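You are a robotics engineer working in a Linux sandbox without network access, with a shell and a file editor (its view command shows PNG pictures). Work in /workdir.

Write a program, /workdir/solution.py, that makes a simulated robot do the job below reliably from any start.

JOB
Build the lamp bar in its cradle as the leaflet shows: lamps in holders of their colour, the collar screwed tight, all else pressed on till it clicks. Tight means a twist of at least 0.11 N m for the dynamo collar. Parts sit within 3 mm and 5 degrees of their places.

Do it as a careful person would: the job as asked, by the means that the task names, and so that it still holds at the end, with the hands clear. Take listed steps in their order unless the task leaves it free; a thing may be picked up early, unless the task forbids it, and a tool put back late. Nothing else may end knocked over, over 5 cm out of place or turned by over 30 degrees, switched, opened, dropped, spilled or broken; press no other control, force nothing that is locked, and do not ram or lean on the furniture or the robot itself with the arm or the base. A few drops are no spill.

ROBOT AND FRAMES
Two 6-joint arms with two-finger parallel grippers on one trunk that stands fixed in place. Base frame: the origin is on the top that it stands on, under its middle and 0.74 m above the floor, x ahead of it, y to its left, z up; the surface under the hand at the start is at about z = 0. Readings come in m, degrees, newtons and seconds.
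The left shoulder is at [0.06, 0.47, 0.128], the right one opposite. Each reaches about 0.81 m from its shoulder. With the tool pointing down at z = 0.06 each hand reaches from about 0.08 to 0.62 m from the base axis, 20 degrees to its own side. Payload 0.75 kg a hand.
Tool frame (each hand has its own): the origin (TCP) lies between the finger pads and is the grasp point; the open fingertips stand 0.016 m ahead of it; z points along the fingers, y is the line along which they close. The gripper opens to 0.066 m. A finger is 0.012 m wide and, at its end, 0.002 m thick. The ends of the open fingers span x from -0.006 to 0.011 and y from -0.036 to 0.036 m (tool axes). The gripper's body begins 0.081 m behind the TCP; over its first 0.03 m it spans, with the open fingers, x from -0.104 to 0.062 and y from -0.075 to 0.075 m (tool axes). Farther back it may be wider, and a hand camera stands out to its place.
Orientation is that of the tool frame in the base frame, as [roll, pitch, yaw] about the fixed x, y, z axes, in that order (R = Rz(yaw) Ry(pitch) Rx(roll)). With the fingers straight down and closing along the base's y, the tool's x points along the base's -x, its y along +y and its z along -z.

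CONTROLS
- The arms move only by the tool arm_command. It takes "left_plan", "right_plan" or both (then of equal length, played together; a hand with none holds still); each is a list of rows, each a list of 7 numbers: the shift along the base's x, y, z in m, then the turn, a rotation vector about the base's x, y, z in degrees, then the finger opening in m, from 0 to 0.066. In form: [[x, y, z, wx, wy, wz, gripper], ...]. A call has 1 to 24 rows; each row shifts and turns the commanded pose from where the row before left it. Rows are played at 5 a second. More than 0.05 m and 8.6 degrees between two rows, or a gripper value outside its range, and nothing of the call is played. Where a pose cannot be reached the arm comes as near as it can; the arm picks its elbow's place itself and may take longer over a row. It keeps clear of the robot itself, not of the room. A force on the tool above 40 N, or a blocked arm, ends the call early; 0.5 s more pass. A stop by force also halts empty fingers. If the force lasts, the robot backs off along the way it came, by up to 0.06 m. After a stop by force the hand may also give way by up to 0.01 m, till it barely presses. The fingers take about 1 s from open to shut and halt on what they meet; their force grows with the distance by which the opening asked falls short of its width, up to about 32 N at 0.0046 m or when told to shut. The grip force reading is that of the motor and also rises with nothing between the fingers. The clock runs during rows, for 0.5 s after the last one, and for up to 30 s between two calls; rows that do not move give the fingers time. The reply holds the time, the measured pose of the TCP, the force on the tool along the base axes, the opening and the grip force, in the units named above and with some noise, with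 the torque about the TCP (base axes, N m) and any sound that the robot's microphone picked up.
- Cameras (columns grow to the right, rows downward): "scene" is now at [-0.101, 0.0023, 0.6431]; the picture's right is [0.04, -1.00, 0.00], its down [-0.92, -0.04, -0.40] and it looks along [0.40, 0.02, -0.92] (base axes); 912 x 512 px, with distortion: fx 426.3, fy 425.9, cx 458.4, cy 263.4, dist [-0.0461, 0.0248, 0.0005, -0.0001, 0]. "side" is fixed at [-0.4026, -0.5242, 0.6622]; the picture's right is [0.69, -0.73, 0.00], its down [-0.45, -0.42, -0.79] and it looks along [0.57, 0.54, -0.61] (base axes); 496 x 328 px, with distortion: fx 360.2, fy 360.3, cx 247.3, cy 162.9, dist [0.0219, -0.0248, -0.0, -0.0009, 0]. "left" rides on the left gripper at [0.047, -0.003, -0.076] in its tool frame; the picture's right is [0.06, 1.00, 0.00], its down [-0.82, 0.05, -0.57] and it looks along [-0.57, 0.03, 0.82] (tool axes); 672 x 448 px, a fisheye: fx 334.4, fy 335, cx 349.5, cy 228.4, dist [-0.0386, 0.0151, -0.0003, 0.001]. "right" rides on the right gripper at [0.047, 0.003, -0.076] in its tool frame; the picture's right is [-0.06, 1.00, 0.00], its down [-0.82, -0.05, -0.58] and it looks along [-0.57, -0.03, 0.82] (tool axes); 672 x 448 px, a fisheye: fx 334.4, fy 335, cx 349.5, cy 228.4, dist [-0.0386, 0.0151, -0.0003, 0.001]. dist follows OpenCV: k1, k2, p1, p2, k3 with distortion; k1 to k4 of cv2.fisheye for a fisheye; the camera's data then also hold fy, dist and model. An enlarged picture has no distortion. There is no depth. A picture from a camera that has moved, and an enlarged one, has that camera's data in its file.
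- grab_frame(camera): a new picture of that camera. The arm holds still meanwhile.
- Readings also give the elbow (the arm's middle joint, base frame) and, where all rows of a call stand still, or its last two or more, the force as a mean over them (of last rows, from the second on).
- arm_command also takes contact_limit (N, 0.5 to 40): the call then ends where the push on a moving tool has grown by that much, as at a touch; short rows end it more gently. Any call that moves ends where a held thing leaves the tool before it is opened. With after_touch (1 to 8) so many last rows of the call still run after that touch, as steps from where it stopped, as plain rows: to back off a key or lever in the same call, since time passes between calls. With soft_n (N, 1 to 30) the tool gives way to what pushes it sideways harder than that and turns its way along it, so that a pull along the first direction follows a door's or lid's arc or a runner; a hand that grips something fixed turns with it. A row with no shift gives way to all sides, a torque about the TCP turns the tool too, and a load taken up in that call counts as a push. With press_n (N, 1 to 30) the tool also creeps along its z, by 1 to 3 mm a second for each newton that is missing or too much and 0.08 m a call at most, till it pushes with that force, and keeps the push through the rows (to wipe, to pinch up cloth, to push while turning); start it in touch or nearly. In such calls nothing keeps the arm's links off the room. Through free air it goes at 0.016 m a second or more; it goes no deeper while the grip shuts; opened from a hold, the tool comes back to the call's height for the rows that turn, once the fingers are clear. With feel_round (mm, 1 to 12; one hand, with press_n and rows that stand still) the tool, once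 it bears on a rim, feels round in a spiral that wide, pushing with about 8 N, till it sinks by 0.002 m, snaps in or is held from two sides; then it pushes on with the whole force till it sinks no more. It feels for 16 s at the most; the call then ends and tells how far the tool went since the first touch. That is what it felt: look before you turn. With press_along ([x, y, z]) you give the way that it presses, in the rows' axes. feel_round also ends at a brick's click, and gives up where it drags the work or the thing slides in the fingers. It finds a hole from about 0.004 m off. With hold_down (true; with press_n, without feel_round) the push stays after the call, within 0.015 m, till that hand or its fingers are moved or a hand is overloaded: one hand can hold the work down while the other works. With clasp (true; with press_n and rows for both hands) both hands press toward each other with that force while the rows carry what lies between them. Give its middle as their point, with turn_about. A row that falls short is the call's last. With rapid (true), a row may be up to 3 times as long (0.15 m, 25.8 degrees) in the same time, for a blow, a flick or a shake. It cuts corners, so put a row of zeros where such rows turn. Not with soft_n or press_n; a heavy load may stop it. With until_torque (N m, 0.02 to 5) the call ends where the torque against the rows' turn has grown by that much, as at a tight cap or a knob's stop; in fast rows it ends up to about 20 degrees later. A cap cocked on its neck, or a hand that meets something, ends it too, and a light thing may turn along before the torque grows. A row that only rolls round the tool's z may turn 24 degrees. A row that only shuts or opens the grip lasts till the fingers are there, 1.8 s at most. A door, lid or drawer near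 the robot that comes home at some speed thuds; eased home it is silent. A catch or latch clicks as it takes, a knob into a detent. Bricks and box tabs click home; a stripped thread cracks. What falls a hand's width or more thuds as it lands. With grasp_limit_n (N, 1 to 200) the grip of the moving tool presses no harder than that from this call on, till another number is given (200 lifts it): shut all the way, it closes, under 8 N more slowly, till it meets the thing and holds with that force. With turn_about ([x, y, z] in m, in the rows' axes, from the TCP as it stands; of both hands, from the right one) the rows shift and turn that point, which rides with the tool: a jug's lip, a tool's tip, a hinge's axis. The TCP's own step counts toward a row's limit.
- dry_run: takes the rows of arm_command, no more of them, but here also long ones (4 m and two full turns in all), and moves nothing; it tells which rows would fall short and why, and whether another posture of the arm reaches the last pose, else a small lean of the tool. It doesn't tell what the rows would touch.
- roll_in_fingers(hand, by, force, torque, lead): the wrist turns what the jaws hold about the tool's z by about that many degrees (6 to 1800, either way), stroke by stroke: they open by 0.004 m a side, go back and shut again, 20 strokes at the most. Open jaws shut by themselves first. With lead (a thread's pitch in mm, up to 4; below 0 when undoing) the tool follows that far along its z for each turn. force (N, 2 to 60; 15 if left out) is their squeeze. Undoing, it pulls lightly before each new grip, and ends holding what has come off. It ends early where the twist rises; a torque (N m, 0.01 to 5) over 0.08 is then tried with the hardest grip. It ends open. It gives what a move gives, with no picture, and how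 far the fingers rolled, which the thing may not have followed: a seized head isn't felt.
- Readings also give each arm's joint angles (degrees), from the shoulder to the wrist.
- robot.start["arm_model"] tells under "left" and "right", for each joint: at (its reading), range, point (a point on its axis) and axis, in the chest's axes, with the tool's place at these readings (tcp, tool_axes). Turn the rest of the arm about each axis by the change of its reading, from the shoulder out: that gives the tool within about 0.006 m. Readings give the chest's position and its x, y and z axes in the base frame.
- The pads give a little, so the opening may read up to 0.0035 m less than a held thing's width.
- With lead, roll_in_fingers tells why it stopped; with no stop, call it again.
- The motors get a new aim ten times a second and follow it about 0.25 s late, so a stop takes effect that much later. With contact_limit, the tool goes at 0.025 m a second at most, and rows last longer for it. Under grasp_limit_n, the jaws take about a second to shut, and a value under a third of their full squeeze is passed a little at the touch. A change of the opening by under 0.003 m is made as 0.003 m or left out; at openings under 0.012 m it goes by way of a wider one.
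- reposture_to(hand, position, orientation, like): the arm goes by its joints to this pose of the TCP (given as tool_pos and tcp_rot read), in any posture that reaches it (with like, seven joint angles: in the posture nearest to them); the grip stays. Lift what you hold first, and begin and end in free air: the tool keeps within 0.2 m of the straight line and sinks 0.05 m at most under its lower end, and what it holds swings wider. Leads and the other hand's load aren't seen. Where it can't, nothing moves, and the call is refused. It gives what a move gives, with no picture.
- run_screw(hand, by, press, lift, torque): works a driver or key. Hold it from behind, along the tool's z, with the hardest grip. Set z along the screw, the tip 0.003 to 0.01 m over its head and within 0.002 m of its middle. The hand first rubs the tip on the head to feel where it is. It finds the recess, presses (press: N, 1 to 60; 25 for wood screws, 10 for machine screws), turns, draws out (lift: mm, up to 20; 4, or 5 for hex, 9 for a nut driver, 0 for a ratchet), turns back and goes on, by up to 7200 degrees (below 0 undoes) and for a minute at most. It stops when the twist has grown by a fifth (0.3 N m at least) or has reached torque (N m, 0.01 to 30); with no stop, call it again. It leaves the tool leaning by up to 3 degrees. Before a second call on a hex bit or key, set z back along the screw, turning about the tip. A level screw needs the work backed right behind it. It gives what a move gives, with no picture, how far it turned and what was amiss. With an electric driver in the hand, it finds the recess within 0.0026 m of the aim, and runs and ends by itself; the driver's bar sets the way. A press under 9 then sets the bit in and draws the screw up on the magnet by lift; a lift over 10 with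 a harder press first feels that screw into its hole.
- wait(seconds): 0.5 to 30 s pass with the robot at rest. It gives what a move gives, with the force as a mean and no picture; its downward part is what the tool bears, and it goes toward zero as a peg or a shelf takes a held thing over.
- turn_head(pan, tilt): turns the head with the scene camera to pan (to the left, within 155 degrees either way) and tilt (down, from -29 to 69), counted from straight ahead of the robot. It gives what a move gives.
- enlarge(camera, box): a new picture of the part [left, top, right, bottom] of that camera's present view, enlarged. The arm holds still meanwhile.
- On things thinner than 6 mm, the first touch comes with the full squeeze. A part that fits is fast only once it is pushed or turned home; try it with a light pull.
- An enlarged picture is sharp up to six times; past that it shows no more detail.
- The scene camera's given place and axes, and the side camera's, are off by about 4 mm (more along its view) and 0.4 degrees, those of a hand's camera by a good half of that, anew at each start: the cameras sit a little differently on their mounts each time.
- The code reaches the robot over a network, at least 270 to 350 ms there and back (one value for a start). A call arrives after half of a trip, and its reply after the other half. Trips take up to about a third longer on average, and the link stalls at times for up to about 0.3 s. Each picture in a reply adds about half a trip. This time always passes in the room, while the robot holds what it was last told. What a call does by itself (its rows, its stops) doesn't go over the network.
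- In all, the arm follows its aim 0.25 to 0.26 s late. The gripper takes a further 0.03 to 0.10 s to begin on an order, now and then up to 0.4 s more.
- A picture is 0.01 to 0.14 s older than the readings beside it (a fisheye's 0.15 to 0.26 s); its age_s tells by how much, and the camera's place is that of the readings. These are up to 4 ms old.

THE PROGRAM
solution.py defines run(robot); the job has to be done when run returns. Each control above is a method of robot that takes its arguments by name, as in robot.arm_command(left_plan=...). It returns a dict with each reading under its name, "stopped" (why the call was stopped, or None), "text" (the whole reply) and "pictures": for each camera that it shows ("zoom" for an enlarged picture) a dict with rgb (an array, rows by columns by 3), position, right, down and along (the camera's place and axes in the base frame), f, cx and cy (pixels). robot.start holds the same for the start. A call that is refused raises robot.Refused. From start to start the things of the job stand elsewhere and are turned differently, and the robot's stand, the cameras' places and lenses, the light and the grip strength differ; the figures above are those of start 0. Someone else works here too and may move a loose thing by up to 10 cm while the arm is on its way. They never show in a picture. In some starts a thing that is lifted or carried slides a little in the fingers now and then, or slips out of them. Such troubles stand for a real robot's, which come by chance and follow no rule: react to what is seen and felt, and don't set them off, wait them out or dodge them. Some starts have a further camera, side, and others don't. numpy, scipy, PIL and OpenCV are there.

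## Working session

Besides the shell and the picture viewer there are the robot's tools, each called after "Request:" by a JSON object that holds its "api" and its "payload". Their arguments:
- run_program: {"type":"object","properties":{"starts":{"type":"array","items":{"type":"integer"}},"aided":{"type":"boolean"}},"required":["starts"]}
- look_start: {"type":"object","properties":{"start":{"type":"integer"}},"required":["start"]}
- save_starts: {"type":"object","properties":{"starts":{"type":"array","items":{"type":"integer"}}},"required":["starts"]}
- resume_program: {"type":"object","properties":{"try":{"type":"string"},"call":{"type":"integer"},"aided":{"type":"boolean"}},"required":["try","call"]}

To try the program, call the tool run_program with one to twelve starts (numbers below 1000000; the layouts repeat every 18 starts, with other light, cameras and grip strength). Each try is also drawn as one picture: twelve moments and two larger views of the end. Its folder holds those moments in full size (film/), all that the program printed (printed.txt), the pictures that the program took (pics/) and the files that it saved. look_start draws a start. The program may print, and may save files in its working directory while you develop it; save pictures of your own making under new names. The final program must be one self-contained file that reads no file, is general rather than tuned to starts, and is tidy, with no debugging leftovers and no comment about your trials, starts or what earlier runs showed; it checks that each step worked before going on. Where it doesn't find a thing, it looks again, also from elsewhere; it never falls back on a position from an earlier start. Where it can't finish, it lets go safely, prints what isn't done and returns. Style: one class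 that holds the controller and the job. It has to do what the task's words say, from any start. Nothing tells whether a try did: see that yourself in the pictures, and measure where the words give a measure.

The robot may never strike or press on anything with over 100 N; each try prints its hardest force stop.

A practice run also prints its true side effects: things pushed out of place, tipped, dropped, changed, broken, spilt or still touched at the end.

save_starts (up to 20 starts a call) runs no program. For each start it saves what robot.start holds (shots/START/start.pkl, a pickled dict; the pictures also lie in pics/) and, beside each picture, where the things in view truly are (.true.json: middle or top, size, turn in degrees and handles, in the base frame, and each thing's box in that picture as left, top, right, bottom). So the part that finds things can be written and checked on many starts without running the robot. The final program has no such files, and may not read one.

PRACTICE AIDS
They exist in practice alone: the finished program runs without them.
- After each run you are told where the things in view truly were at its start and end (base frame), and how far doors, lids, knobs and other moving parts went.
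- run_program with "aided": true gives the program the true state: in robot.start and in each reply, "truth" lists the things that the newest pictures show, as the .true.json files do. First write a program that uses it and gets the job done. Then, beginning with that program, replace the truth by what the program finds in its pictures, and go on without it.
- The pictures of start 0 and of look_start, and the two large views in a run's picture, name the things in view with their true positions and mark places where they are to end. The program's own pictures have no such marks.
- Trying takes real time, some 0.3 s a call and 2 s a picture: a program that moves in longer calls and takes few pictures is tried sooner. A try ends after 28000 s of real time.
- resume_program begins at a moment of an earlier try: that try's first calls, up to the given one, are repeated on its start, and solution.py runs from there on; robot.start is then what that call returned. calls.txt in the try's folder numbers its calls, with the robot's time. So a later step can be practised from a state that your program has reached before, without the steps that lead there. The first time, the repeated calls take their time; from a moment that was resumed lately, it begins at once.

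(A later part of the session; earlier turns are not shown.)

Request:
{"api": "run_program", "payload": {"starts": [198,199,200,201,202,203,204,205,207,208,209,210]}}

```text
start 198: the program ran to its end; ended at 1521 s after 706 calls; force stops 0; side effects: none; picture: runs/058_start198/film.png
truly, at the start (base frame, m): dynamo middle [0.286, -0.333, 0.012], turned -116.0 degrees; dynamo collar middle [0.322, -0.232, 0.021], turned 105.0 degrees; blinker block middle [0.218, -0.125, 0.012], turned 50.0 degrees; red lamp middle [0.377, -0.019, 0.007], turned -158.0 degrees; green lamp middle [0.383, 0.028, 0.007], turned -51.0 degrees; yellow lamp middle [0.305, 0.321, 0.013], turned 18.0 degrees; yellow lamp middle [0.379, 0.221, 0.007], turned 155.0 degrees; green lamp middle [0.319, 0.383, 0.007], turned -101.0 degrees; red lamp middle [0.239, 0.114, 0.007], turned -145.0 degrees; lamp lens middle [0.378, 0.094, 0.012], turned -107.0 degrees; lamp lens middle [0.144, 0.267, 0.012], turned 90.0 degrees; lamp lens middle [0.239, 0.441, 0.012], turned -38.0 degrees; lamp lens middle [0.256, 0.374, 0.012], turned -89.0 degrees; lamp lens middle [0.368, 0.437, 0.012], turned -124.0 degrees; lamp lens middle [0.23, 0.203, 0.012], turned 125.0 degrees; propeller middle [0.047, -0.3, 0.008], turned -71.0 degrees
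truly, at the end (base frame, m): dynamo middle [0.17, 0.036, 0.06], turned -89.0 degrees; dynamo collar middle [0.17, 0.036, 0.045], turned 134.0 degrees; blinker block middle [0.17, -0.014, 0.031], turned -90.0 degrees; red lamp middle [0.169, 0.201, 0.034], turned -25.0 degrees; green lamp middle [0.17, -0.088, 0.034], turned -60.0 degrees; yellow lamp middle [0.17, -0.049, 0.034], turned -62.0 degrees; yellow lamp middle [0.169, 0.121, 0.034], turned 166.0 degrees; green lamp middle [0.169, 0.161, 0.035], turned 120.0 degrees; red lamp middle [0.171, -0.129, 0.034], turned -133.0 degrees; lamp lens middle [0.169, 0.161, 0.039], turned 95.0 degrees; lamp lens middle [0.17, -0.089, 0.039], turned -105.0 degrees; lamp lens middle [0.169, 0.201, 0.039], turned 91.0 degrees; lamp lens middle [0.169, 0.121, 0.039], turned 105.0 degrees; lamp lens middle [0.17, -0.049, 0.039], turned -105.0 degrees; lamp lens middle [0.171, -0.129, 0.039], turned -106.0 degrees; propeller middle [0.18, 0.049, 0.076], turned 149.0 degrees
blinker: the blinker cannot be fitted as it is held
yellow lamp: the yellow lamp is not where it was
The lamp bar is built.

start 199: the program ran to its end; ended at 1395 s after 720 calls; force stops 0; side effects: none; picture: runs/058_start199/film.png
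truly, at the start (base frame, m): dynamo middle [0.305, -0.232, 0.012], turned -177.0 degrees; dynamo collar middle [0.503, -0.215, 0.021], turned -159.0 degrees; blinker block middle [0.365, -0.398, 0.007], turned -11.0 degrees; red lamp middle [0.35, 0.367, 0.007], turned 80.0 degrees; green lamp middle [0.336, 0.118, 0.007], turned -111.0 degrees; yellow lamp middle [0.31, 0.305, 0.007], turned -173.0 degrees; yellow lamp middle [0.463, 0.016, 0.007], turned 68.0 degrees; green lamp middle [0.498, 0.165, 0.007], turned 53.0 degrees; red lamp middle [0.255, 0.278, 0.007], turned 153.0 degrees; lamp lens middle [0.341, 0.178, 0.013], turned -171.0 degrees; lamp lens middle [0.46, 0.434, 0.012], turned 120.0 degrees; lamp lens middle [0.432, 0.134, 0.018], turned -65.0 degrees; lamp lens middle [0.471, -0.128, 0.012], turned 30.0 degrees; lamp lens middle [0.225, 0.408, 0.012], turned -82.0 degrees; lamp lens middle [0.479, -0.041, 0.012], turned -107.0 degrees; propeller middle [0.291, -0.37, 0.008], turned 151.0 degrees
truly, at the end (base frame, m): dynamo middle [0.27, 0.036, 0.06], turned -90.0 degrees; dynamo collar middle [0.27, 0.036, 0.045], turned -80.0 degrees; blinker block middle [0.27, -0.014, 0.031], turned 89.0 degrees; red lamp middle [0.27, 0.201, 0.034], turned 104.0 degrees; green lamp middle [0.27, 0.161, 0.034], turned 104.0 degrees; yellow lamp middle [0.27, 0.121, 0.034], turned 105.0 degrees; yellow lamp middle [0.27, -0.049, 0.034], turned -105.0 degrees; green lamp middle [0.27, -0.089, 0.034], turned -106.0 degrees; red lamp middle [0.27, -0.129, 0.034], turned -151.0 degrees; lamp lens middle [0.27, 0.121, 0.039], turned 109.0 degrees; lamp lens middle [0.27, 0.201, 0.039], turned 120.0 degrees; lamp lens middle [0.27, -0.129, 0.039],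 turned -121.0 degrees; lamp lens middle [0.27, -0.089, 0.039], turned -88.0 degrees; lamp lens middle [0.27, 0.161, 0.039], turned 105.0 degrees; lamp lens middle [0.27, -0.049, 0.039], turned -75.0 degrees; propeller middle [0.254, 0.038, 0.076], turned -90.0 degrees
propeller: the propeller is not where it was
The lamp bar is built.

start 200: the program ran to its end; ended at 1576 s after 771 calls; force stops 0; side effects: none; picture: runs/058_start200/film.png
truly, at the start (base frame, m): dynamo middle [0.294, -0.191, 0.012], turned -38.0 degrees; dynamo collar middle [0.471, -0.228, 0.021], turned 57.0 degrees; blinker block middle [0.313, -0.261, 0.007], turned 104.0 degrees; red lamp middle [0.488, 0.235, 0.007], turned -144.0 degrees; green lamp middle [0.227, 0.278, 0.007], turned -72.0 degrees; yellow lamp middle [0.475, 0.085, 0.007], turned -16.0 degrees; yellow lamp middle [0.204, 0.058, 0.007], turned -60.0 degrees; green lamp middle [0.451, 0.411, 0.007], turned -108.0 degrees; red lamp middle [0.373, 0.362, 0.007], turned 76.0 degrees; lamp lens middle [0.217, 0.351, 0.012], turned 91.0 degrees; lamp lens middle [0.199, 0.185, 0.012], turned -53.0 degrees; lamp lens middle [0.409, 0.279, 0.018], turned 142.0 degrees; lamp lens middle [0.535, 0.299, 0.012], turned -110.0 degrees; lamp lens middle [0.328, 0.114, 0.012], turned 173.0 degrees; lamp lens middle [0.465, -0.009, 0.012], turned 73.0 degrees; propeller middle [0.296, -0.342, 0.008], turned 17.0 degrees
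truly, at the end (base frame, m): dynamo middle [0.27, 0.036, 0.06], turned 89.0 degrees; dynamo collar middle [0.27, 0.036, 0.045], turned 92.0 degrees; blinker block middle [0.27, -0.014, 0.031], turned 89.0 degrees; red lamp middle [0.27, -0.129, 0.034], turned -122.0 degrees; green lamp middle [0.27, -0.089, 0.034], turned -105.0 degrees; yellow lamp middle [0.27, -0.049, 0.034], turned -136.0 degrees; yellow lamp middle [0.269, 0.121, 0.034], turned 88.0 degrees; green lamp middle [0.269, 0.161, 0.034], turned 107.0 degrees; red lamp middle [0.269, 0.201, 0.034], turned 105.0 degrees; lamp lens middle [0.269, 0.121, 0.039], turned 80.0 degrees; lamp lens middle [0.27, -0.089, 0.039], turned -105.0 degrees; lamp lens middle [0.269, 0.201, 0.039], turned 104.0 degrees; lamp lens middle [0.27, -0.129, 0.039], turned -119.0 degrees; lamp lens middle [0.27, -0.049, 0.039], turned -106.0 degrees; lamp lens middle [0.269, 0.161, 0.039], turned 120.0 degrees; propeller middle [0.279, 0.048, 0.076], turned 149.0 degrees
yellow lamp: the yellow lamp is not where it was
propeller: the propeller is not where it was
The lamp bar is built.

start 201: the program ran to its end; ended at 1613 s after 771 calls; force stops 0; side effects: none; picture: runs/058_start201/film.png
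truly, at the start (base frame, m): dynamo middle [0.166, -0.176, 0.012], turned -5.0 degrees; dynamo collar middle [0.354, -0.111, 0.027], turned 144.0 degrees; blinker block middle [0.442, -0.216, 0.007], turned 25.0 degrees; red lamp middle [0.419, 0.297, 0.013], turned -65.0 degrees; green lamp middle [0.475, 0.362, 0.007], turned -104.0 degrees; yellow lamp middle [0.199, -0.033, 0.007], turned 27.0 degrees; yellow lamp middle [0.207, 0.293, 0.007], turned 162.0 degrees; green lamp middle [0.479, 0.166, 0.007], turned -76.0 degrees; red lamp middle [0.271, 0.319, 0.007], turned -121.0 degrees; lamp lens middle [0.331, 0.147, 0.012], turned -18.0 degrees; lamp lens middle [0.223, 0.387, 0.012], turned 14.0 degrees; lamp lens middle [0.332, 0.293, 0.012], turned -180.0 degrees; lamp lens middle [0.506, 0.275, 0.012], turned 21.0 degrees; lamp lens middle [0.396, 0.043, 0.013], turned -83.0 degrees; lamp lens middle [0.47, 0.0, 0.012], turned 41.0 degrees; propeller middle [0.227, -0.314, 0.008], turned -87.0 degrees
truly, at the end (base frame, m): dynamo middle [0.27, 0.037, 0.06], turned -90.0 degrees; dynamo collar middle [0.27, 0.037, 0.045], turned 153.0 degrees; blinker block middle [0.27, -0.013, 0.031], turned 90.0 degrees; red lamp middle [0.27, -0.128, 0.034], turned -120.0 degrees; green lamp middle [0.27, 0.162, 0.034], turned 84.0 degrees; yellow lamp middle [0.27, -0.048, 0.034], turned -104.0 degrees; yellow lamp middle [0.27, 0.122, 0.034], turned 131.0 degrees; green lamp middle [0.27, -0.088, 0.034], turned -89.0 degrees; red lamp middle [0.27, 0.201, 0.034], turned 87.0 degrees; lamp lens middle [0.27, 0.202, 0.039], turned 97.0 degrees; lamp lens middle [0.27, 0.162, 0.039], turned 105.0 degrees; lamp lens middle [0.27, 0.122, 0.039], turned 107.0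 degrees; lamp lens middle [0.27, -0.088, 0.039], turned -105.0 degrees; lamp lens middle [0.27, -0.128, 0.039], turned 99.0 degrees; lamp lens middle [0.27, -0.048, 0.039], turned -14.0 degrees; propeller middle [0.254, 0.039, 0.076], turned -91.0 degrees
The lamp bar is built.

start 202: the program ran to its end; ended at 1513 s after 813 calls; force stops 0; side effects: none; picture: runs/058_start202/film.png
truly, at the start (base frame, m): dynamo middle [0.228, -0.049, 0.012], turned -159.0 degrees; dynamo collar middle [0.341, -0.136, 0.021], turned -62.0 degrees; blinker block middle [0.222, -0.381, 0.007], turned 121.0 degrees; red lamp middle [0.358, -0.068, 0.007], turned 15.0 degrees; green lamp middle [0.4, 0.321, 0.007], turned -59.0 degrees; yellow lamp middle [0.235, 0.138, 0.007], turned -47.0 degrees; yellow lamp middle [0.369, 0.184, 0.007], turned -131.0 degrees; green lamp middle [0.138, 0.282, 0.007], turned -79.0 degrees; red lamp middle [0.383, 0.114, 0.007], turned -5.0 degrees; lamp lens middle [0.348, 0.244, 0.018], turned 12.0 degrees; lamp lens middle [0.074, 0.161, 0.012], turned 118.0 degrees; lamp lens middle [0.431, 0.377, 0.012], turned 150.0 degrees; lamp lens middle [0.307, 0.057, 0.015], turned -137.0 degrees; lamp lens middle [0.224, 0.189, 0.012], turned 75.0 degrees; lamp lens middle [0.353, -0.228, 0.012], turned -174.0 degrees; propeller middle [0.226, -0.344, 0.008], turned -82.0 degrees
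truly, at the end (base frame, m): dynamo middle [0.17, 0.037, 0.06], turned 90.0 degrees; dynamo collar middle [0.17, 0.037, 0.045], turned -46.0 degrees; blinker block middle [0.17, -0.013, 0.031], turned -90.0 degrees; red lamp middle [0.17, -0.128, 0.034], turned -91.0 degrees; green lamp middle [0.17, -0.088, 0.034], turned 31.0 degrees; yellow lamp middle [0.17, 0.122, 0.034], turned -30.0 degrees; yellow lamp middle [0.17, -0.048, 0.034], turned 29.0 degrees; green lamp middle [0.17, 0.161, 0.034], turned 107.0 degrees; red lamp middle [0.17, 0.202, 0.034], turned 59.0 degrees; lamp lens middle [0.17, 0.162, 0.039], turned 105.0 degrees; lamp lens middle [0.17, 0.122, 0.039], turned 104.0 degrees; lamp lens middle [0.17, 0.202, 0.039], turned 88.0 degrees; lamp lens middle [0.17, -0.088, 0.039], turned -59.0 degrees; lamp lens middle [0.17, -0.128, 0.039], turned 166.0 degrees; lamp lens middle [0.17, -0.048, 0.039], turned -107.0 degrees; propeller middle [0.155, 0.039, 0.076], turned -90.0 degrees
The lamp bar is built.

start 203: the program ran to its end; ended at 1484 s after 706 calls; force stops 0; side effects: none; picture: runs/058_start203/film.png
truly, at the start (base frame, m): dynamo middle [0.37, 0.06, 0.012], turned 73.0 degrees; dynamo collar middle [0.438, -0.164, 0.024], turned 157.0 degrees; blinker block middle [0.335, -0.113, 0.009], turned 89.0 degrees; red lamp middle [0.348, 0.355, 0.007], turned 29.0 degrees; green lamp middle [0.326, 0.112, 0.007], turned 121.0 degrees; yellow lamp middle [0.482, 0.103, 0.007], turned -54.0 degrees; yellow lamp middle [0.4, 0.119, 0.013], turned -32.0 degrees; green lamp middle [0.563, 0.303, 0.007], turned 20.0 degrees; red lamp middle [0.292, 0.359, 0.007], turned 9.0 degrees; lamp lens middle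 [0.191, -0.032, 0.012], turned -138.0 degrees; lamp lens middle [0.208, 0.156, 0.012], turned 98.0 degrees; lamp lens middle [0.473, 0.363, 0.012], turned -18.0 degrees; lamp lens middle [0.468, 0.033, 0.012], turned -115.0 degrees; lamp lens middle [0.476, 0.167, 0.012], turned -96.0 degrees; lamp lens middle [0.324, 0.196, 0.012], turned 87.0 degrees; propeller middle [0.25, -0.358, 0.008], turned -100.0 degrees
truly, at the end (base frame, m): dynamo middle [0.27, 0.036, 0.06], turned -89.0 degrees; dynamo collar middle [0.27, 0.036, 0.045], turned -157.0 degrees; blinker block middle [0.27, -0.014, 0.031], turned 91.0 degrees; red lamp middle [0.27, -0.128, 0.034], turned -105.0 degrees; green lamp middle [0.271, -0.088, 0.034], turned -105.0 degrees; yellow lamp middle [0.27, 0.121, 0.034], turned 104.0 degrees; yellow lamp middle [0.27, -0.049, 0.034], turned -110.0 degrees; green lamp middle [0.27, 0.161, 0.034], turned 133.0 degrees; red lamp middle [0.271, 0.201, 0.034], turned 120.0 degrees; lamp lens middle [0.27, 0.201, 0.039], turned 136.0 degrees; lamp lens middle [0.27, 0.161, 0.039], turned 90.0 degrees; lamp lens middle [0.27, 0.121, 0.039], turned 15.0 degrees; lamp lens middle [0.27, -0.049, 0.039], turned -76.0 degrees; lamp lens middle [0.27, -0.089, 0.039], turned -119.0 degrees; lamp lens middle [0.27, -0.129, 0.039], turned -120.0 degrees; propeller middle [0.28, 0.049, 0.076], turned 150.0 degrees
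The lamp bar is built.

start 204: the program ran to its end; ended at 1521 s after 738 calls; force stops 0; side effects: none; picture: runs/058_start204/film.png
truly, at the start (base frame, m): dynamo middle [0.297, -0.121, 0.012], turned -91.0 degrees; dynamo collar middle [0.315, -0.043, 0.021], turned -93.0 degrees; blinker block middle [0.19, -0.257, 0.007], turned 90.0 degrees; red lamp middle [0.335, 0.024, 0.007], turned -162.0 degrees; green lamp middle [0.205, 0.357, 0.007], turned 167.0 degrees; yellow lamp middle [0.328, 0.153, 0.007], turned -135.0 degrees; yellow lamp middle [0.116, 0.331, 0.007], turned -15.0 degrees; green lamp middle [0.322, 0.326, 0.007], turned -166.0 degrees; red lamp middle [0.104, 0.224, 0.007], turned 126.0 degrees; lamp lens middle [0.165, 0.236, 0.012], turned 164.0 degrees; lamp lens middle [0.029, 0.309, 0.012], turned -59.0 degrees; lamp lens middle [0.168, 0.198, 0.013], turned 140.0 degrees; lamp lens middle [0.174, 0.111, 0.012], turned 140.0 degrees; lamp lens middle [0.418, 0.283, 0.012], turned -61.0 degrees; lamp lens middle [0.285, 0.255, 0.018], turned -76.0 degrees; propeller middle [0.308, -0.344, 0.008], turned -113.0 degrees
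truly, at the end (base frame, m): dynamo middle [0.121, -0.013, 0.06], turned 89.0 degrees; dynamo collar middle [0.12, -0.014, 0.045], turned -83.0 degrees; blinker block middle [0.12, -0.064, 0.031], turned -91.0 degrees; red lamp middle [0.121, 0.151, 0.034], turned 89.0 degrees; green lamp middle [0.12, 0.111, 0.034], turned 89.0 degrees; yellow lamp middle [0.12, -0.099, 0.034], turned -120.0 degrees; yellow lamp middle [0.12, 0.072, 0.034], turned 84.0 degrees; green lamp middle [0.12, -0.139, 0.034], turned 27.0 degrees; red lamp middle [0.12, -0.178, 0.034], turned -76.0 degrees; lamp lens middle [0.12, 0.111, 0.039], turned 89.0 degrees; lamp lens middle [0.12, 0.151, 0.039], turned 106.0 degrees; lamp lens middle [0.12, 0.071, 0.039], turned 108.0 degrees; lamp lens middle [0.12, -0.099, 0.039], turned -104.0 degrees; lamp lens middle [0.12, -0.139, 0.039], turned -90.0 degrees; lamp lens middle [0.12, -0.179, 0.039], turned -92.0 degrees; propeller middle [0.127, -0.028, 0.076], turned 30.0 degrees
red lamp: the red lamp is not where it was
The lamp bar is built.

start 205: the program ran to its end; ended at 1411 s after 661 calls; force stops 0; side effects: none; picture: runs/058_start205/film.png
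truly, at the start (base frame, m): dynamo middle [0.461, -0.148, 0.012], turned 136.0 degrees; dynamo collar middle [0.303, -0.226, 0.021], turned 2.0 degrees; blinker block middle [0.4, -0.219, 0.007], turned 53.0 degrees; red lamp middle [0.436, 0.295, 0.013], turned 137.0 degrees; green lamp middle [0.406, 0.238, 0.013], turned 152.0 degrees; yellow lamp middle [0.186, -0.213, 0.007], turned -14.0 degrees; yellow lamp middle [0.323, 0.121, 0.007], turned -41.0 degrees; green lamp middle [0.463, -0.003, 0.007], turned -152.0 degrees; red lamp middle [0.476, 0.184, 0.007], turned 109.0 degrees; lamp lens middle [0.321, 0.088, 0.012], turned -84.0 degrees; lamp lens middle [0.298, 0.327, 0.012], turned -17.0 degrees; lamp lens middle [0.322, 0.265, 0.012], turned 110.0 degrees; lamp lens middle [0.332, 0.393, 0.012], turned -114.0 degrees; lamp lens middle [0.507, 0.251, 0.013], turned 179.0 degrees; lamp lens middle [0.483, 0.364, 0.012], turned -162.0 degrees; propeller middle [0.221, -0.377, 0.008], turned 45.0 degrees
truly, at the end (base frame, m): dynamo middle [0.271, 0.036, 0.06], turned -90.0 degrees; dynamo collar middle [0.27, 0.036, 0.045], turned 28.0 degrees; blinker block middle [0.27, -0.014, 0.031], turned 90.0 degrees; red lamp middle [0.27, 0.201, 0.035], turned 120.0 degrees; green lamp middle [0.271, 0.161, 0.034], turned 122.0 degrees; yellow lamp middle [0.27, 0.121, 0.034], turned 92.0 degrees; yellow lamp middle [0.271, -0.049, 0.034], turned 91.0 degrees; green lamp middle [0.271, -0.088, 0.034], turned -91.0 degrees; red lamp middle [0.271, -0.128, 0.034], turned -117.0 degrees; lamp lens middle [0.27, -0.129, 0.039], turned -90.0 degrees; lamp lens middle [0.27, 0.161, 0.039], turned 105.0 degrees; lamp lens middle [0.27, 0.121, 0.039], turned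 105.0 degrees; lamp lens middle [0.27, 0.201, 0.039], turned 120.0 degrees; lamp lens middle [0.27, -0.089, 0.039], turned -147.0 degrees; lamp lens middle [0.27, -0.049, 0.039], turned -15.0 degrees; propeller middle [0.277, 0.022, 0.076], turned 30.0 degrees
The lamp bar is built.

start 207: the program ran to its end; ended at 1538 s after 797 calls; force stops 0; side effects: none; picture: runs/058_start207/film.png
truly, at the start (base frame, m): dynamo middle [0.445, -0.008, 0.012], turned -11.0 degrees; dynamo collar middle [0.429, -0.158, 0.026], turned -65.0 degrees; blinker block middle [0.399, -0.314, 0.007], turned 117.0 degrees; red lamp middle [0.421, 0.328, 0.013], turned -158.0 degrees; green lamp middle [0.226, 0.324, 0.007], turned 157.0 degrees; yellow lamp middle [0.29, 0.345, 0.007], turned -45.0 degrees; yellow lamp middle [0.398, 0.23, 0.013], turned 151.0 degrees; green lamp middle [0.429, 0.152, 0.013], turned 106.0 degrees; red lamp middle [0.376, 0.469, 0.007], turned 78.0 degrees; lamp lens middle [0.272, 0.257, 0.012], turned 46.0 degrees; lamp lens middle [0.481, 0.188, 0.012], turned -17.0 degrees; lamp lens middle [0.543, 0.287, 0.012], turned 32.0 degrees; lamp lens middle [0.196, 0.218, 0.012], turned -119.0 degrees; lamp lens middle [0.509, 0.395, 0.012], turned 82.0 degrees; lamp lens middle [0.367, 0.387, 0.012], turned -36.0 degrees; propeller middle [0.202, -0.321, 0.008], turned 134.0 degrees
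truly, at the end (base frame, m): dynamo middle [0.27, 0.036, 0.06], turned 90.0 degrees; dynamo collar middle [0.27, 0.036, 0.045], turned -4.0 degrees; blinker block middle [0.27, -0.014, 0.031], turned 90.0 degrees; red lamp middle [0.271, -0.129, 0.034], turned -76.0 degrees; green lamp middle [0.27, -0.089, 0.034], turned -58.0 degrees; yellow lamp middle [0.27, 0.121, 0.034], turned 119.0 degrees; yellow lamp middle [0.27, -0.049, 0.034], turned 153.0 degrees; green lamp middle [0.27, 0.161, 0.034], turned 89.0 degrees; red lamp middle [0.27, 0.201, 0.034], turned 97.0 degrees; lamp lens middle [0.27, 0.161, 0.039], turned 90.0 degrees; lamp lens middle [0.27, -0.049, 0.039], turned -76.0 degrees; lamp lens middle [0.27, -0.089, 0.039], turned -2.0 degrees; lamp lens middle [0.27, 0.121, 0.039], turned 104.0 degrees; lamp lens middle [0.27, -0.129, 0.039], turned -121.0 degrees; lamp lens middle [0.27, 0.201, 0.039], turned 121.0 degrees; propeller middle [0.276, 0.022, 0.076], turned 30.0 degrees
dynamo: the dynamo is not between the fingers as it should be
dynamo: the dynamo is not between the fingers as it should be
yellow lamp: the yellow lamp is not where it was
The lamp bar is built.

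start 208: the program ran to its end; ended at 1490 s after 718 calls; force stops 0; side effects: none; picture: runs/058_start208/film.png
truly, at the start (base frame, m): dynamo middle [0.396, -0.137, 0.012], turned -44.0 degrees; dynamo collar middle [0.42, -0.059, 0.021], turned -84.0 degrees; blinker block middle [0.41, -0.294, 0.007], turned 72.0 degrees; red lamp middle [0.425, 0.245, 0.007], turned 166.0 degrees; green lamp middle [0.268, 0.306, 0.007], turned -175.0 degrees; yellow lamp middle [0.433, 0.187, 0.007], turned 92.0 degrees; yellow lamp middle [0.262, 0.398, 0.007], turned -173.0 degrees; green lamp middle [0.496, 0.262, 0.007], turned 138.0 degrees; red lamp middle [0.351, 0.12, 0.013], turned 2.0 degrees; lamp lens middle [0.397, 0.306, 0.012], turned 107.0 degrees; lamp lens middle [0.434, 0.08, 0.012], turned -78.0 degrees; lamp lens middle [0.28, 0.03, 0.012], turned 132.0 degrees; lamp lens middle [0.374, 0.377, 0.012], turned 144.0 degrees; lamp lens middle [0.361, 0.029, 0.018], turned -108.0 degrees; lamp lens middle [0.211, 0.249, 0.012], turned 130.0 degrees; propeller middle [0.23, -0.417, 0.008], turned -155.0 degrees
truly, at the end (base frame, m): dynamo middle [0.22, -0.014, 0.06], turned -89.0 degrees; dynamo collar middle [0.22, -0.014, 0.045], turned -52.0 degrees; blinker block middle [0.22, -0.064, 0.031], turned -91.0 degrees; red lamp middle [0.22, 0.151, 0.034], turned 105.0 degrees; green lamp middle [0.22, 0.111, 0.034], turned 90.0 degrees; yellow lamp middle [0.22, -0.099, 0.034], turned -75.0 degrees; yellow lamp middle [0.22, 0.071, 0.034], turned 118.0 degrees; green lamp middle [0.22, -0.138, 0.034], turned -104.0 degrees; red lamp middle [0.22, -0.179, 0.034], turned -46.0 degrees; lamp lens middle [0.22, 0.071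, 0.039], turned 104.0 degrees; lamp lens middle [0.22, -0.139, 0.039], turned -126.0 degrees; lamp lens middle [0.22, -0.179, 0.039], turned -89.0 degrees; lamp lens middle [0.22, 0.111, 0.039], turned 91.0 degrees; lamp lens middle [0.22, -0.099, 0.039], turned -105.0 degrees; lamp lens middle [0.22, 0.151, 0.039], turned 120.0 degrees; propeller middle [0.23, -0.001, 0.076], turned 150.0 degrees
The lamp bar is built.

start 209: the program ran to its end; ended at 1529 s after 755 calls; force stops 1, the hardest at 49 N; side effects: none; picture: runs/058_start209/film.png
truly, at the start (base frame, m): dynamo middle [0.318, 0.281, 0.012], turned 53.0 degrees; dynamo collar middle [0.395, -0.119, 0.027], turned 6.0 degrees; blinker block middle [0.283, -0.26, 0.007], turned 95.0 degrees; red lamp middle [0.463, 0.037, 0.007], turned -145.0 degrees; green lamp middle [0.187, 0.29, 0.007], turned 154.0 degrees; yellow lamp middle [0.229, 0.354, 0.007], turned 1.0 degrees; yellow lamp middle [0.336, 0.226, 0.007], turned -127.0 degrees; green lamp middle [0.468, -0.131, 0.007], turned 57.0 degrees; red lamp middle [0.247, 0.279, 0.007], turned 169.0 degrees; lamp lens middle [0.487, 0.317, 0.012], turned 79.0 degrees; lamp lens middle [0.276, 0.403, 0.012], turned -91.0 degrees; lamp lens middle [0.42, 0.091, 0.018], turned 104.0 degrees; lamp lens middle [0.555, 0.336, 0.012], turned -53.0 degrees; lamp lens middle [0.475, 0.386, 0.012], turned 50.0 degrees; lamp lens middle [0.2, 0.081, 0.012], turned 49.0 degrees; propeller middle [0.336, -0.438, 0.008], turned -45.0 degrees
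truly, at the end (base frame, m): dynamo middle [0.27, 0.037, 0.06], turned 90.0 degrees; dynamo collar middle [0.27, 0.037, 0.045], turned 32.0 degrees; blinker block middle [0.27, -0.013, 0.031], turned 90.0 degrees; red lamp middle [0.27, -0.128, 0.034], turned -109.0 degrees; green lamp middle [0.27, 0.161, 0.034], turned 109.0 degrees; yellow lamp middle [0.27, 0.122, 0.034], turned 88.0 degrees; yellow lamp middle [0.27, -0.048, 0.034], turned 75.0 degrees; green lamp middle [0.27, -0.088, 0.034], turned -135.0 degrees; red lamp middle [0.27, 0.201, 0.034], turned 106.0 degrees; lamp lens middle [0.27, 0.122, 0.039], turned 106.0 degrees; lamp lens middle [0.27, 0.162, 0.039], turned 105.0 degrees; lamp lens middle [0.27, -0.088, 0.039], turned -90.0 degrees; lamp lens middle [0.27, -0.128, 0.039], turned -120.0 degrees; lamp lens middle [0.27, 0.202, 0.039], turned 134.0 degrees; lamp lens middle [0.27, -0.048, 0.039], turned -15.0 degrees; propeller middle [0.254, 0.039, 0.076], turned -91.0 degrees
The lamp bar is built.

start 210: the program ran to its end; ended at 2193 s after 1205 calls; force stops 1, the hardest at 41 N; side effects: none; picture: runs/058_start210/film.png
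truly, at the start (base frame, m): dynamo middle [0.319, -0.111, 0.012], turned 7.0 degrees; dynamo collar middle [0.463, -0.199, 0.027], turned 101.0 degrees; blinker block middle [0.419, -0.334, 0.007], turned -113.0 degrees; red lamp middle [0.326, 0.147, 0.007], turned -107.0 degrees; green lamp middle [0.496, 0.324, 0.007], turned 153.0 degrees; yellow lamp middle [0.145, 0.288, 0.007], turned 138.0 degrees; yellow lamp middle [0.521, 0.266, 0.007], turned -22.0 degrees; green lamp middle [0.289, 0.278, 0.007], turned 111.0 degrees; red lamp middle [0.414, 0.04, 0.007], turned -175.0 degrees; lamp lens middle [0.422, 0.241, 0.018], turned 129.0 degrees; lamp lens middle [0.285, 0.412, 0.012], turned -89.0 degrees; lamp lens middle [0.478, 0.158, 0.012], turned -160.0 degrees; lamp lens middle [0.343, 0.046, 0.012], turned 177.0 degrees; lamp lens middle [0.33, 0.214, 0.012], turned 92.0 degrees; lamp lens middle [0.232, 0.311, 0.012], turned -105.0 degrees; propeller middle [0.191, -0.286, 0.008], turned 53.0 degrees
truly, at the end (base frame, m): dynamo middle [0.27, 0.036, 0.06], turned -92.0 degrees; dynamo collar middle [0.27, 0.036, 0.045], turned 134.0 degrees; blinker block middle [0.27, -0.014, 0.031], turned 91.0 degrees; red lamp middle [0.27, 0.201, 0.034], turned 121.0 degrees; green lamp middle [0.271, -0.089, 0.034], turned -91.0 degrees; yellow lamp middle [0.27, 0.121, 0.034], turned 104.0 degrees; yellow lamp middle [0.271, -0.049, 0.034], turned -104.0 degrees; green lamp middle [0.27, 0.161, 0.034], turned 103.0 degrees; red lamp middle [0.271, -0.129, 0.034], turned -120.0 degrees; lamp lens middle [0.27, 0.121, 0.039], turned 104.0 degrees; lamp lens middle [0.27, 0.201, 0.039], turned 135.0 degrees; lamp lens middle [0.271, -0.049, 0.039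], turned -13.0 degrees; lamp lens middle [0.271, -0.089, 0.039], turned -89.0 degrees; lamp lens middle [0.271, -0.129, 0.039], turned -105.0 degrees; lamp lens middle [0.27, 0.161, 0.039], turned 105.0 degrees; propeller middle [0.255, 0.038, 0.076], turned -89.0 degrees
cap: the cap slipped out of the fingers
cap: the cap slipped out of the fingers
cap: the cap slipped out of the fingers
cap: it holds fast, but no click was heard
The lamp bar is built.
```

```bash
cd /workdir/dev; export OMP_NUM_THREADS=1; python ends.py 058 198 199 200 201 202 203 204 205 207 208 209 210; cat ends.py; for s in 209 210; do grep -n -v -E "^[0-9]+ [0-9.]+ s (arm_command|enlarge|grab_frame|roll_in_fingers|reposture_to|turn_head)$" ../runs/058_start$s/calls.txt | head; done; ls ../runs/058_start210/film
```

```text
"""ends.py RUN starts... -> /tmp/w/ends.png: the last two enlarged pictures of each try, side by side."""
import cv2,glob,sys,numpy as np
rows=[]
for s in sys.argv[2:]:
    fs=sorted(glob.glob(f'/workdir/runs/{sys.argv[1]}_start{s}/pics/*zoom.png'),key=lambda f:int(f.split('/')[-1].split('_')[0]))[-2:]
    a,b=[cv2.imread(f)[70:400] for f in fs]
    im=cv2.resize(np.hstack([a[:,100:],b[:,:-100]]),None,fx=.55,fy=.55,interpolation=cv2.INTER_AREA); cv2.putText(im,s,(4,20),0,0.7,(0,255,255),2); rows.append(im)
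if len(rows)%2: rows.append(rows[0]*0)
cv2.imwrite('/tmp/w/ends.png',np.vstack([np.hstack(rows[k:k+2]) for k in range(0,len(rows),2)]))
00_0s.png
01_39s.png
02_95s.png
03_169s.png
04_325s.png
05_646s.png
06_891s.png
07_1158s.png
08_1424s.png
09_1666s.png
10_1914s.png
11_2193s.png
```

View /tmp/w/ends.png

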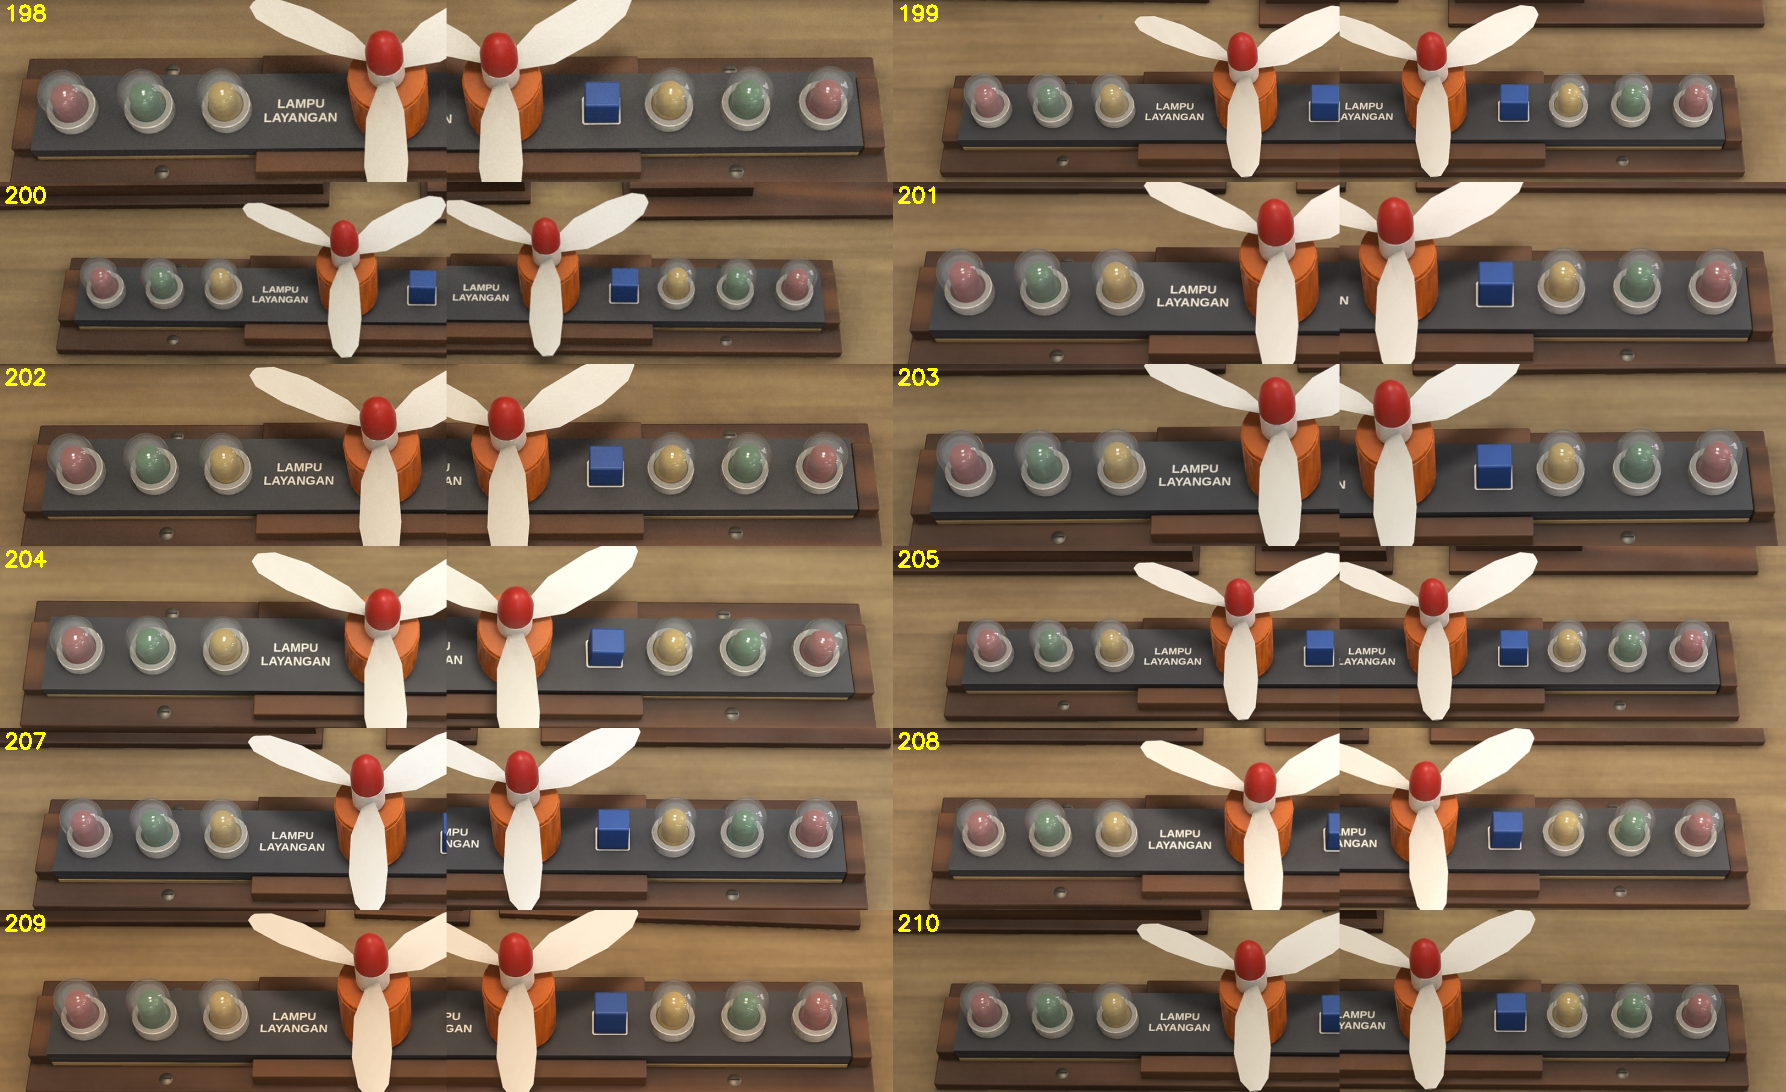

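```bash
cd /workdir/runs/058_start210; head -3 calls.txt; grep -n -i -E "stop|force" calls.txt ../058_start209/calls.txt | head; awk '$2>1330' calls.txt | awk '{printf "%s:%d:%s ", $1,$2,substr($4,1,1)}' | sed 's/:a / /g' | fold -w 4000 | head -c 7000; echo; ls pics | grep png | sort -n | awk -F_ '$1>640' | sed 's/.png//;s/_zoom/z/;s/_scene/s/;s/_left/l/;s/_right/r/' | tr '\n' ' '
```

```text
1 2.5 s arm_command
2 5.6 s arm_command
3 7.0 s turn_head
623:1332 624:1332:e 625:1335 626:1336 627:1337 628:1338 629:1339 630:1341 631:1345 632:1346 633:1347 634:1348 635:1349 636:1351 637:1353 638:1358 639:1363 640:1363:e 641:1365 642:1367 643:1368 644:1369 645:1371 646:1375 647:1377:r 648:1379 649:1379:e 650:1380:e 651:1381:g 652:1383 653:1384 654:1385 655:1387 656:1388 657:1389 658:1390 659:1391 660:1393 661:1394 662:1395 663:1395:g 664:1397 665:1397:g 666:1399 667:1399:g 668:1401 669:1401:g 670:1402 671:1403:g 672:1404 673:1405:g 674:1406 675:1407:e 676:1407:e 677:1412 678:1412:e 679:1413:e 680:1414:g 681:1417 682:1418 683:1419 684:1420 685:1421 686:1422 687:1423 688:1425 689:1426 690:1427 691:1428 692:1429 693:1431 694:1432 695:1461 696:1463:r 697:1467 698:1467:e 699:1469 700:1470 701:1471 702:1473 703:1474 704:1475 705:1481 706:1481:e 707:1482:e 708:1483:g 709:1487 710:1488 711:1489 712:1490 713:1491 714:1493 715:1494 716:1495 717:1496 718:1498 719:1499 720:1500 721:1502 722:1503 723:1507 724:1512 725:1512:e 726:1514 727:1515 728:1517 729:1518 730:1519 731:1521 732:1524 733:1526:r 734:1530 735:1531:e 736:1531:e 737:1532:g 738:1535 739:1536 740:1537 741:1539 742:1540 743:1541 744:1542:g 745:1544 746:1544:g 747:1546 748:1546:e 749:1547:e 750:1553 751:1554:e 752:1555:e 753:1555:g 754:1558 755:1559 756:1560 757:1562 758:1563 759:1564 760:1565 761:1566:g 762:1567 763:1568:g 764:1569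 765:1570:g 766:1571 767:1572:e 768:1573:e 769:1579 770:1579:e 771:1580:e 772:1581:g 773:1584 774:1585 775:1586 776:1587 777:1588 778:1589:g 779:1590 780:1591:g 781:1592 782:1593:e 783:1594:e 784:1600 785:1601:e 786:1601:e 787:1602:g 788:1605 789:1606 790:1607 791:1608 792:1609 793:1611 794:1612 795:1613 796:1615 797:1616 798:1617 799:1619 800:1621 801:1622 802:1623 803:1624 804:1626 805:1627 806:1628 807:1630 808:1631 809:1632 810:1634 811:1635 812:1636 813:1638 814:1639 815:1641 816:1642 817:1643 818:1644 819:1646 820:1649 821:1650:r 822:1654 823:1654:g 824:1655:e 825:1656:e 826:1657:e 827:1657:e 828:1659:e 829:1659:e 830:1665:e 831:1665:g 832:1670 833:1670:e 834:1672 835:1673 836:1675 837:1676 838:1677 839:1679 840:1680 841:1681 842:1682 843:1684 844:1685 845:1686 846:1688 847:1689 848:1690 849:1692 850:1693 851:1694 852:1696 853:1697 854:1698 855:1700 856:1702 857:1703 858:1704 859:1705 860:1706 861:1708 862:1709 863:1710 864:1713 865:1715 866:1716 867:1718 868:1720 869:1721 870:1722 871:1724 872:1725 873:1726 874:1728 875:1729 876:1730 877:1731 878:1733 879:1734 880:1735 881:1736 882:1737:g 883:1739 884:1739:g 885:1741 886:1741:g 887:1742 888:1743:g 889:1745 890:1746 891:1748 892:1749 893:1751 894:1752 895:1753 896:1755 897:1756 898:1757 899:1758 900:1760 901:1761 902:1762 903:1764 904:1765 905:1767 906:1768 907:1769 908:1770 909:1772 910:1773 911:1775 912:1777 913:1779 914:1781 915:1783 916:1785 917:1787 918:1788 919:1790 920:1791 921:1793 922:1794 923:1795 924:1797 925:1798 926:1799 927:1800 928:1802 929:1805 930:1806:g 931:1807:e 932:1807:e 933:1808:e 934:1809:e 935:1810:e 936:1811:e 937:1816:e 938:1817:g 939:1821 940:1822:e 941:1823 942:1824 943:1826 944:1827 945:1828 946:1830 947:1831 948:1832 949:1834 950:1835 951:1837 952:1838 953:1840 954:1841 955:1842 956:1844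 957:1845 958:1846 959:1848 960:1849 961:1851 962:1852 963:1853 964:1854 965:1855 966:1857 967:1859 968:1860 969:1861 970:1863 971:1864 972:1866 973:1867 974:1868 975:1869 976:1870 977:1872 978:1873 979:1874 980:1875 981:1877 982:1877:g 983:1879 984:1879:g 985:1881 986:1883 987:1884 988:1885 989:1887 990:1888 991:1889 992:1891 993:1892 994:1893 995:1895 996:1896 997:1897 998:1899 999:1900 1000:1901 1001:1903 1002:1904 1003:1906 1004:1907 1005:1908 1006:1909 1007:1911 1008:1913 1009:1915 1010:1917 1011:1919 1012:1921 1013:1923 1014:1924 1015:1925 1016:1927 1017:1928 1018:1929 1019:1930 1020:1932 1021:1935 1022:1936 1023:1937 1024:1939 1025:1939:g 1026:1941 1027:1941:g 1028:1943 1029:1945 1030:1946 1031:1947 1032:1950 1033:1951 1034:1952 1035:1954 1036:1955 1037:1956 1038:1958 1039:1960 1040:1961 1041:1962 1042:1964 1043:1965 1044:1966 1
045:1970 1046:1970:g 1047:1971:e 1048:1972:e 1049:1973:e 1050:1973:e 1051:1975:e 1052:1976:e 1053:1981:e 1054:1982:g 1055:1986 1056:1987:e 1057:1988 1058:1989 1059:1991 1060:1992 1061:1993 1062:1995 1063:1996 1064:1997 1065:1998 1066:2000 1067:2001 1068:2002 1069:2004 1070:2005 1071:2007 1072:2008 1073:2009 1074:2010 1075:2012 1076:2013 1077:2014 1078:2016 1079:2017 1080:2019 1081:2020 1082:2021 1083:2022 1084:2024 1085:2025 1086:2028 1087:2030 1088:2032 1089:2033 1090:2034 1091:2035 1092:2037 1093:2039 1094:2040 1095:2041 1096:2043 1097:2044 1098:2045 1099:2046 1100:2048 1101:2049 1102:2050 1103:2052 1104:2052:g 1105:2054 1106:2054:g 1107:2056 1108:2056:g 1109:2058 1110:2060 1111:2061 1112:2062 1113:2063 1114:2065 1115:2067 1116:2068 1117:2069 1118:2070 1119:2072 1120:2073 1121:2074 1122:2076 1123:2078 1124:2079 1125:2080 1126:2082 1127:2083 1128:2084 1129:2086 1130:2087 1131:2088 1132:2090 1133:2092 1134:2094 1135:2095 1136:2097 1137:2099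 1138:2100 1139:2102 1140:2104 1141:2105 1142:2107 1143:2108 1144:2109 1145:2111 1146:2112 1147:2113 1148:2114 1149:2116 1150:2117 1151:2118 1152:2120 1153:2120:g 1154:2122 1155:2122:g 1156:2124 1157:2126 1158:2127 1159:2128 1160:2129 1161:2130 1162:2132 1163:2133 1164:2135 1165:2136 1166:2137 1167:2138 1168:2140 1169:2141 1170:2142 1171:2144 1172:2146 1173:2147 1174:2148 1175:2149 1176:2150 1177:2152 1178:2153 1179:2154 1180:2156 1181:2157 1182:2160 1183:2161 1184:2164 1185:2165 1186:2166 1187:2168 1188:2169 1189:2170 1190:2172 1191:2173 1192:2175 1193:2176 1194:2177 1195:2178 1196:2180 1197:2181 1198:2182 1199:2183 1200:2185 1201:2186 1202:2187 1203:2191 1204:2192:e 1205:2192:e 
647z 658z 659z 660r 675z 692z 701z 702z 703r 715r 717r 719r 721r 723r 725r 727z 728z 730z 731z 732r 751z 759z 760z 761r 779z 789z 790z 791l 798l 800l 802z 803z 805z 806z 807l 815l 817l 819l 821z 822z 825z 826z 827l 833l 835l 837z 838z 840z 841z 842l 878s 879z 880z 881z 882z 883z 884z 885z 886s 888z 937l 939l 941l 943l 986s 987z 988z 989z 990z 991z 992z 993z 994s 996z 1038l 1040l 1082l 1084l 1103s 1104z 1105z 1106z 1107z 1108z 1109z 1110z 1111s 1113z 1161l 1163l 1165l 1211l 1213l 1262z 1263z 
```

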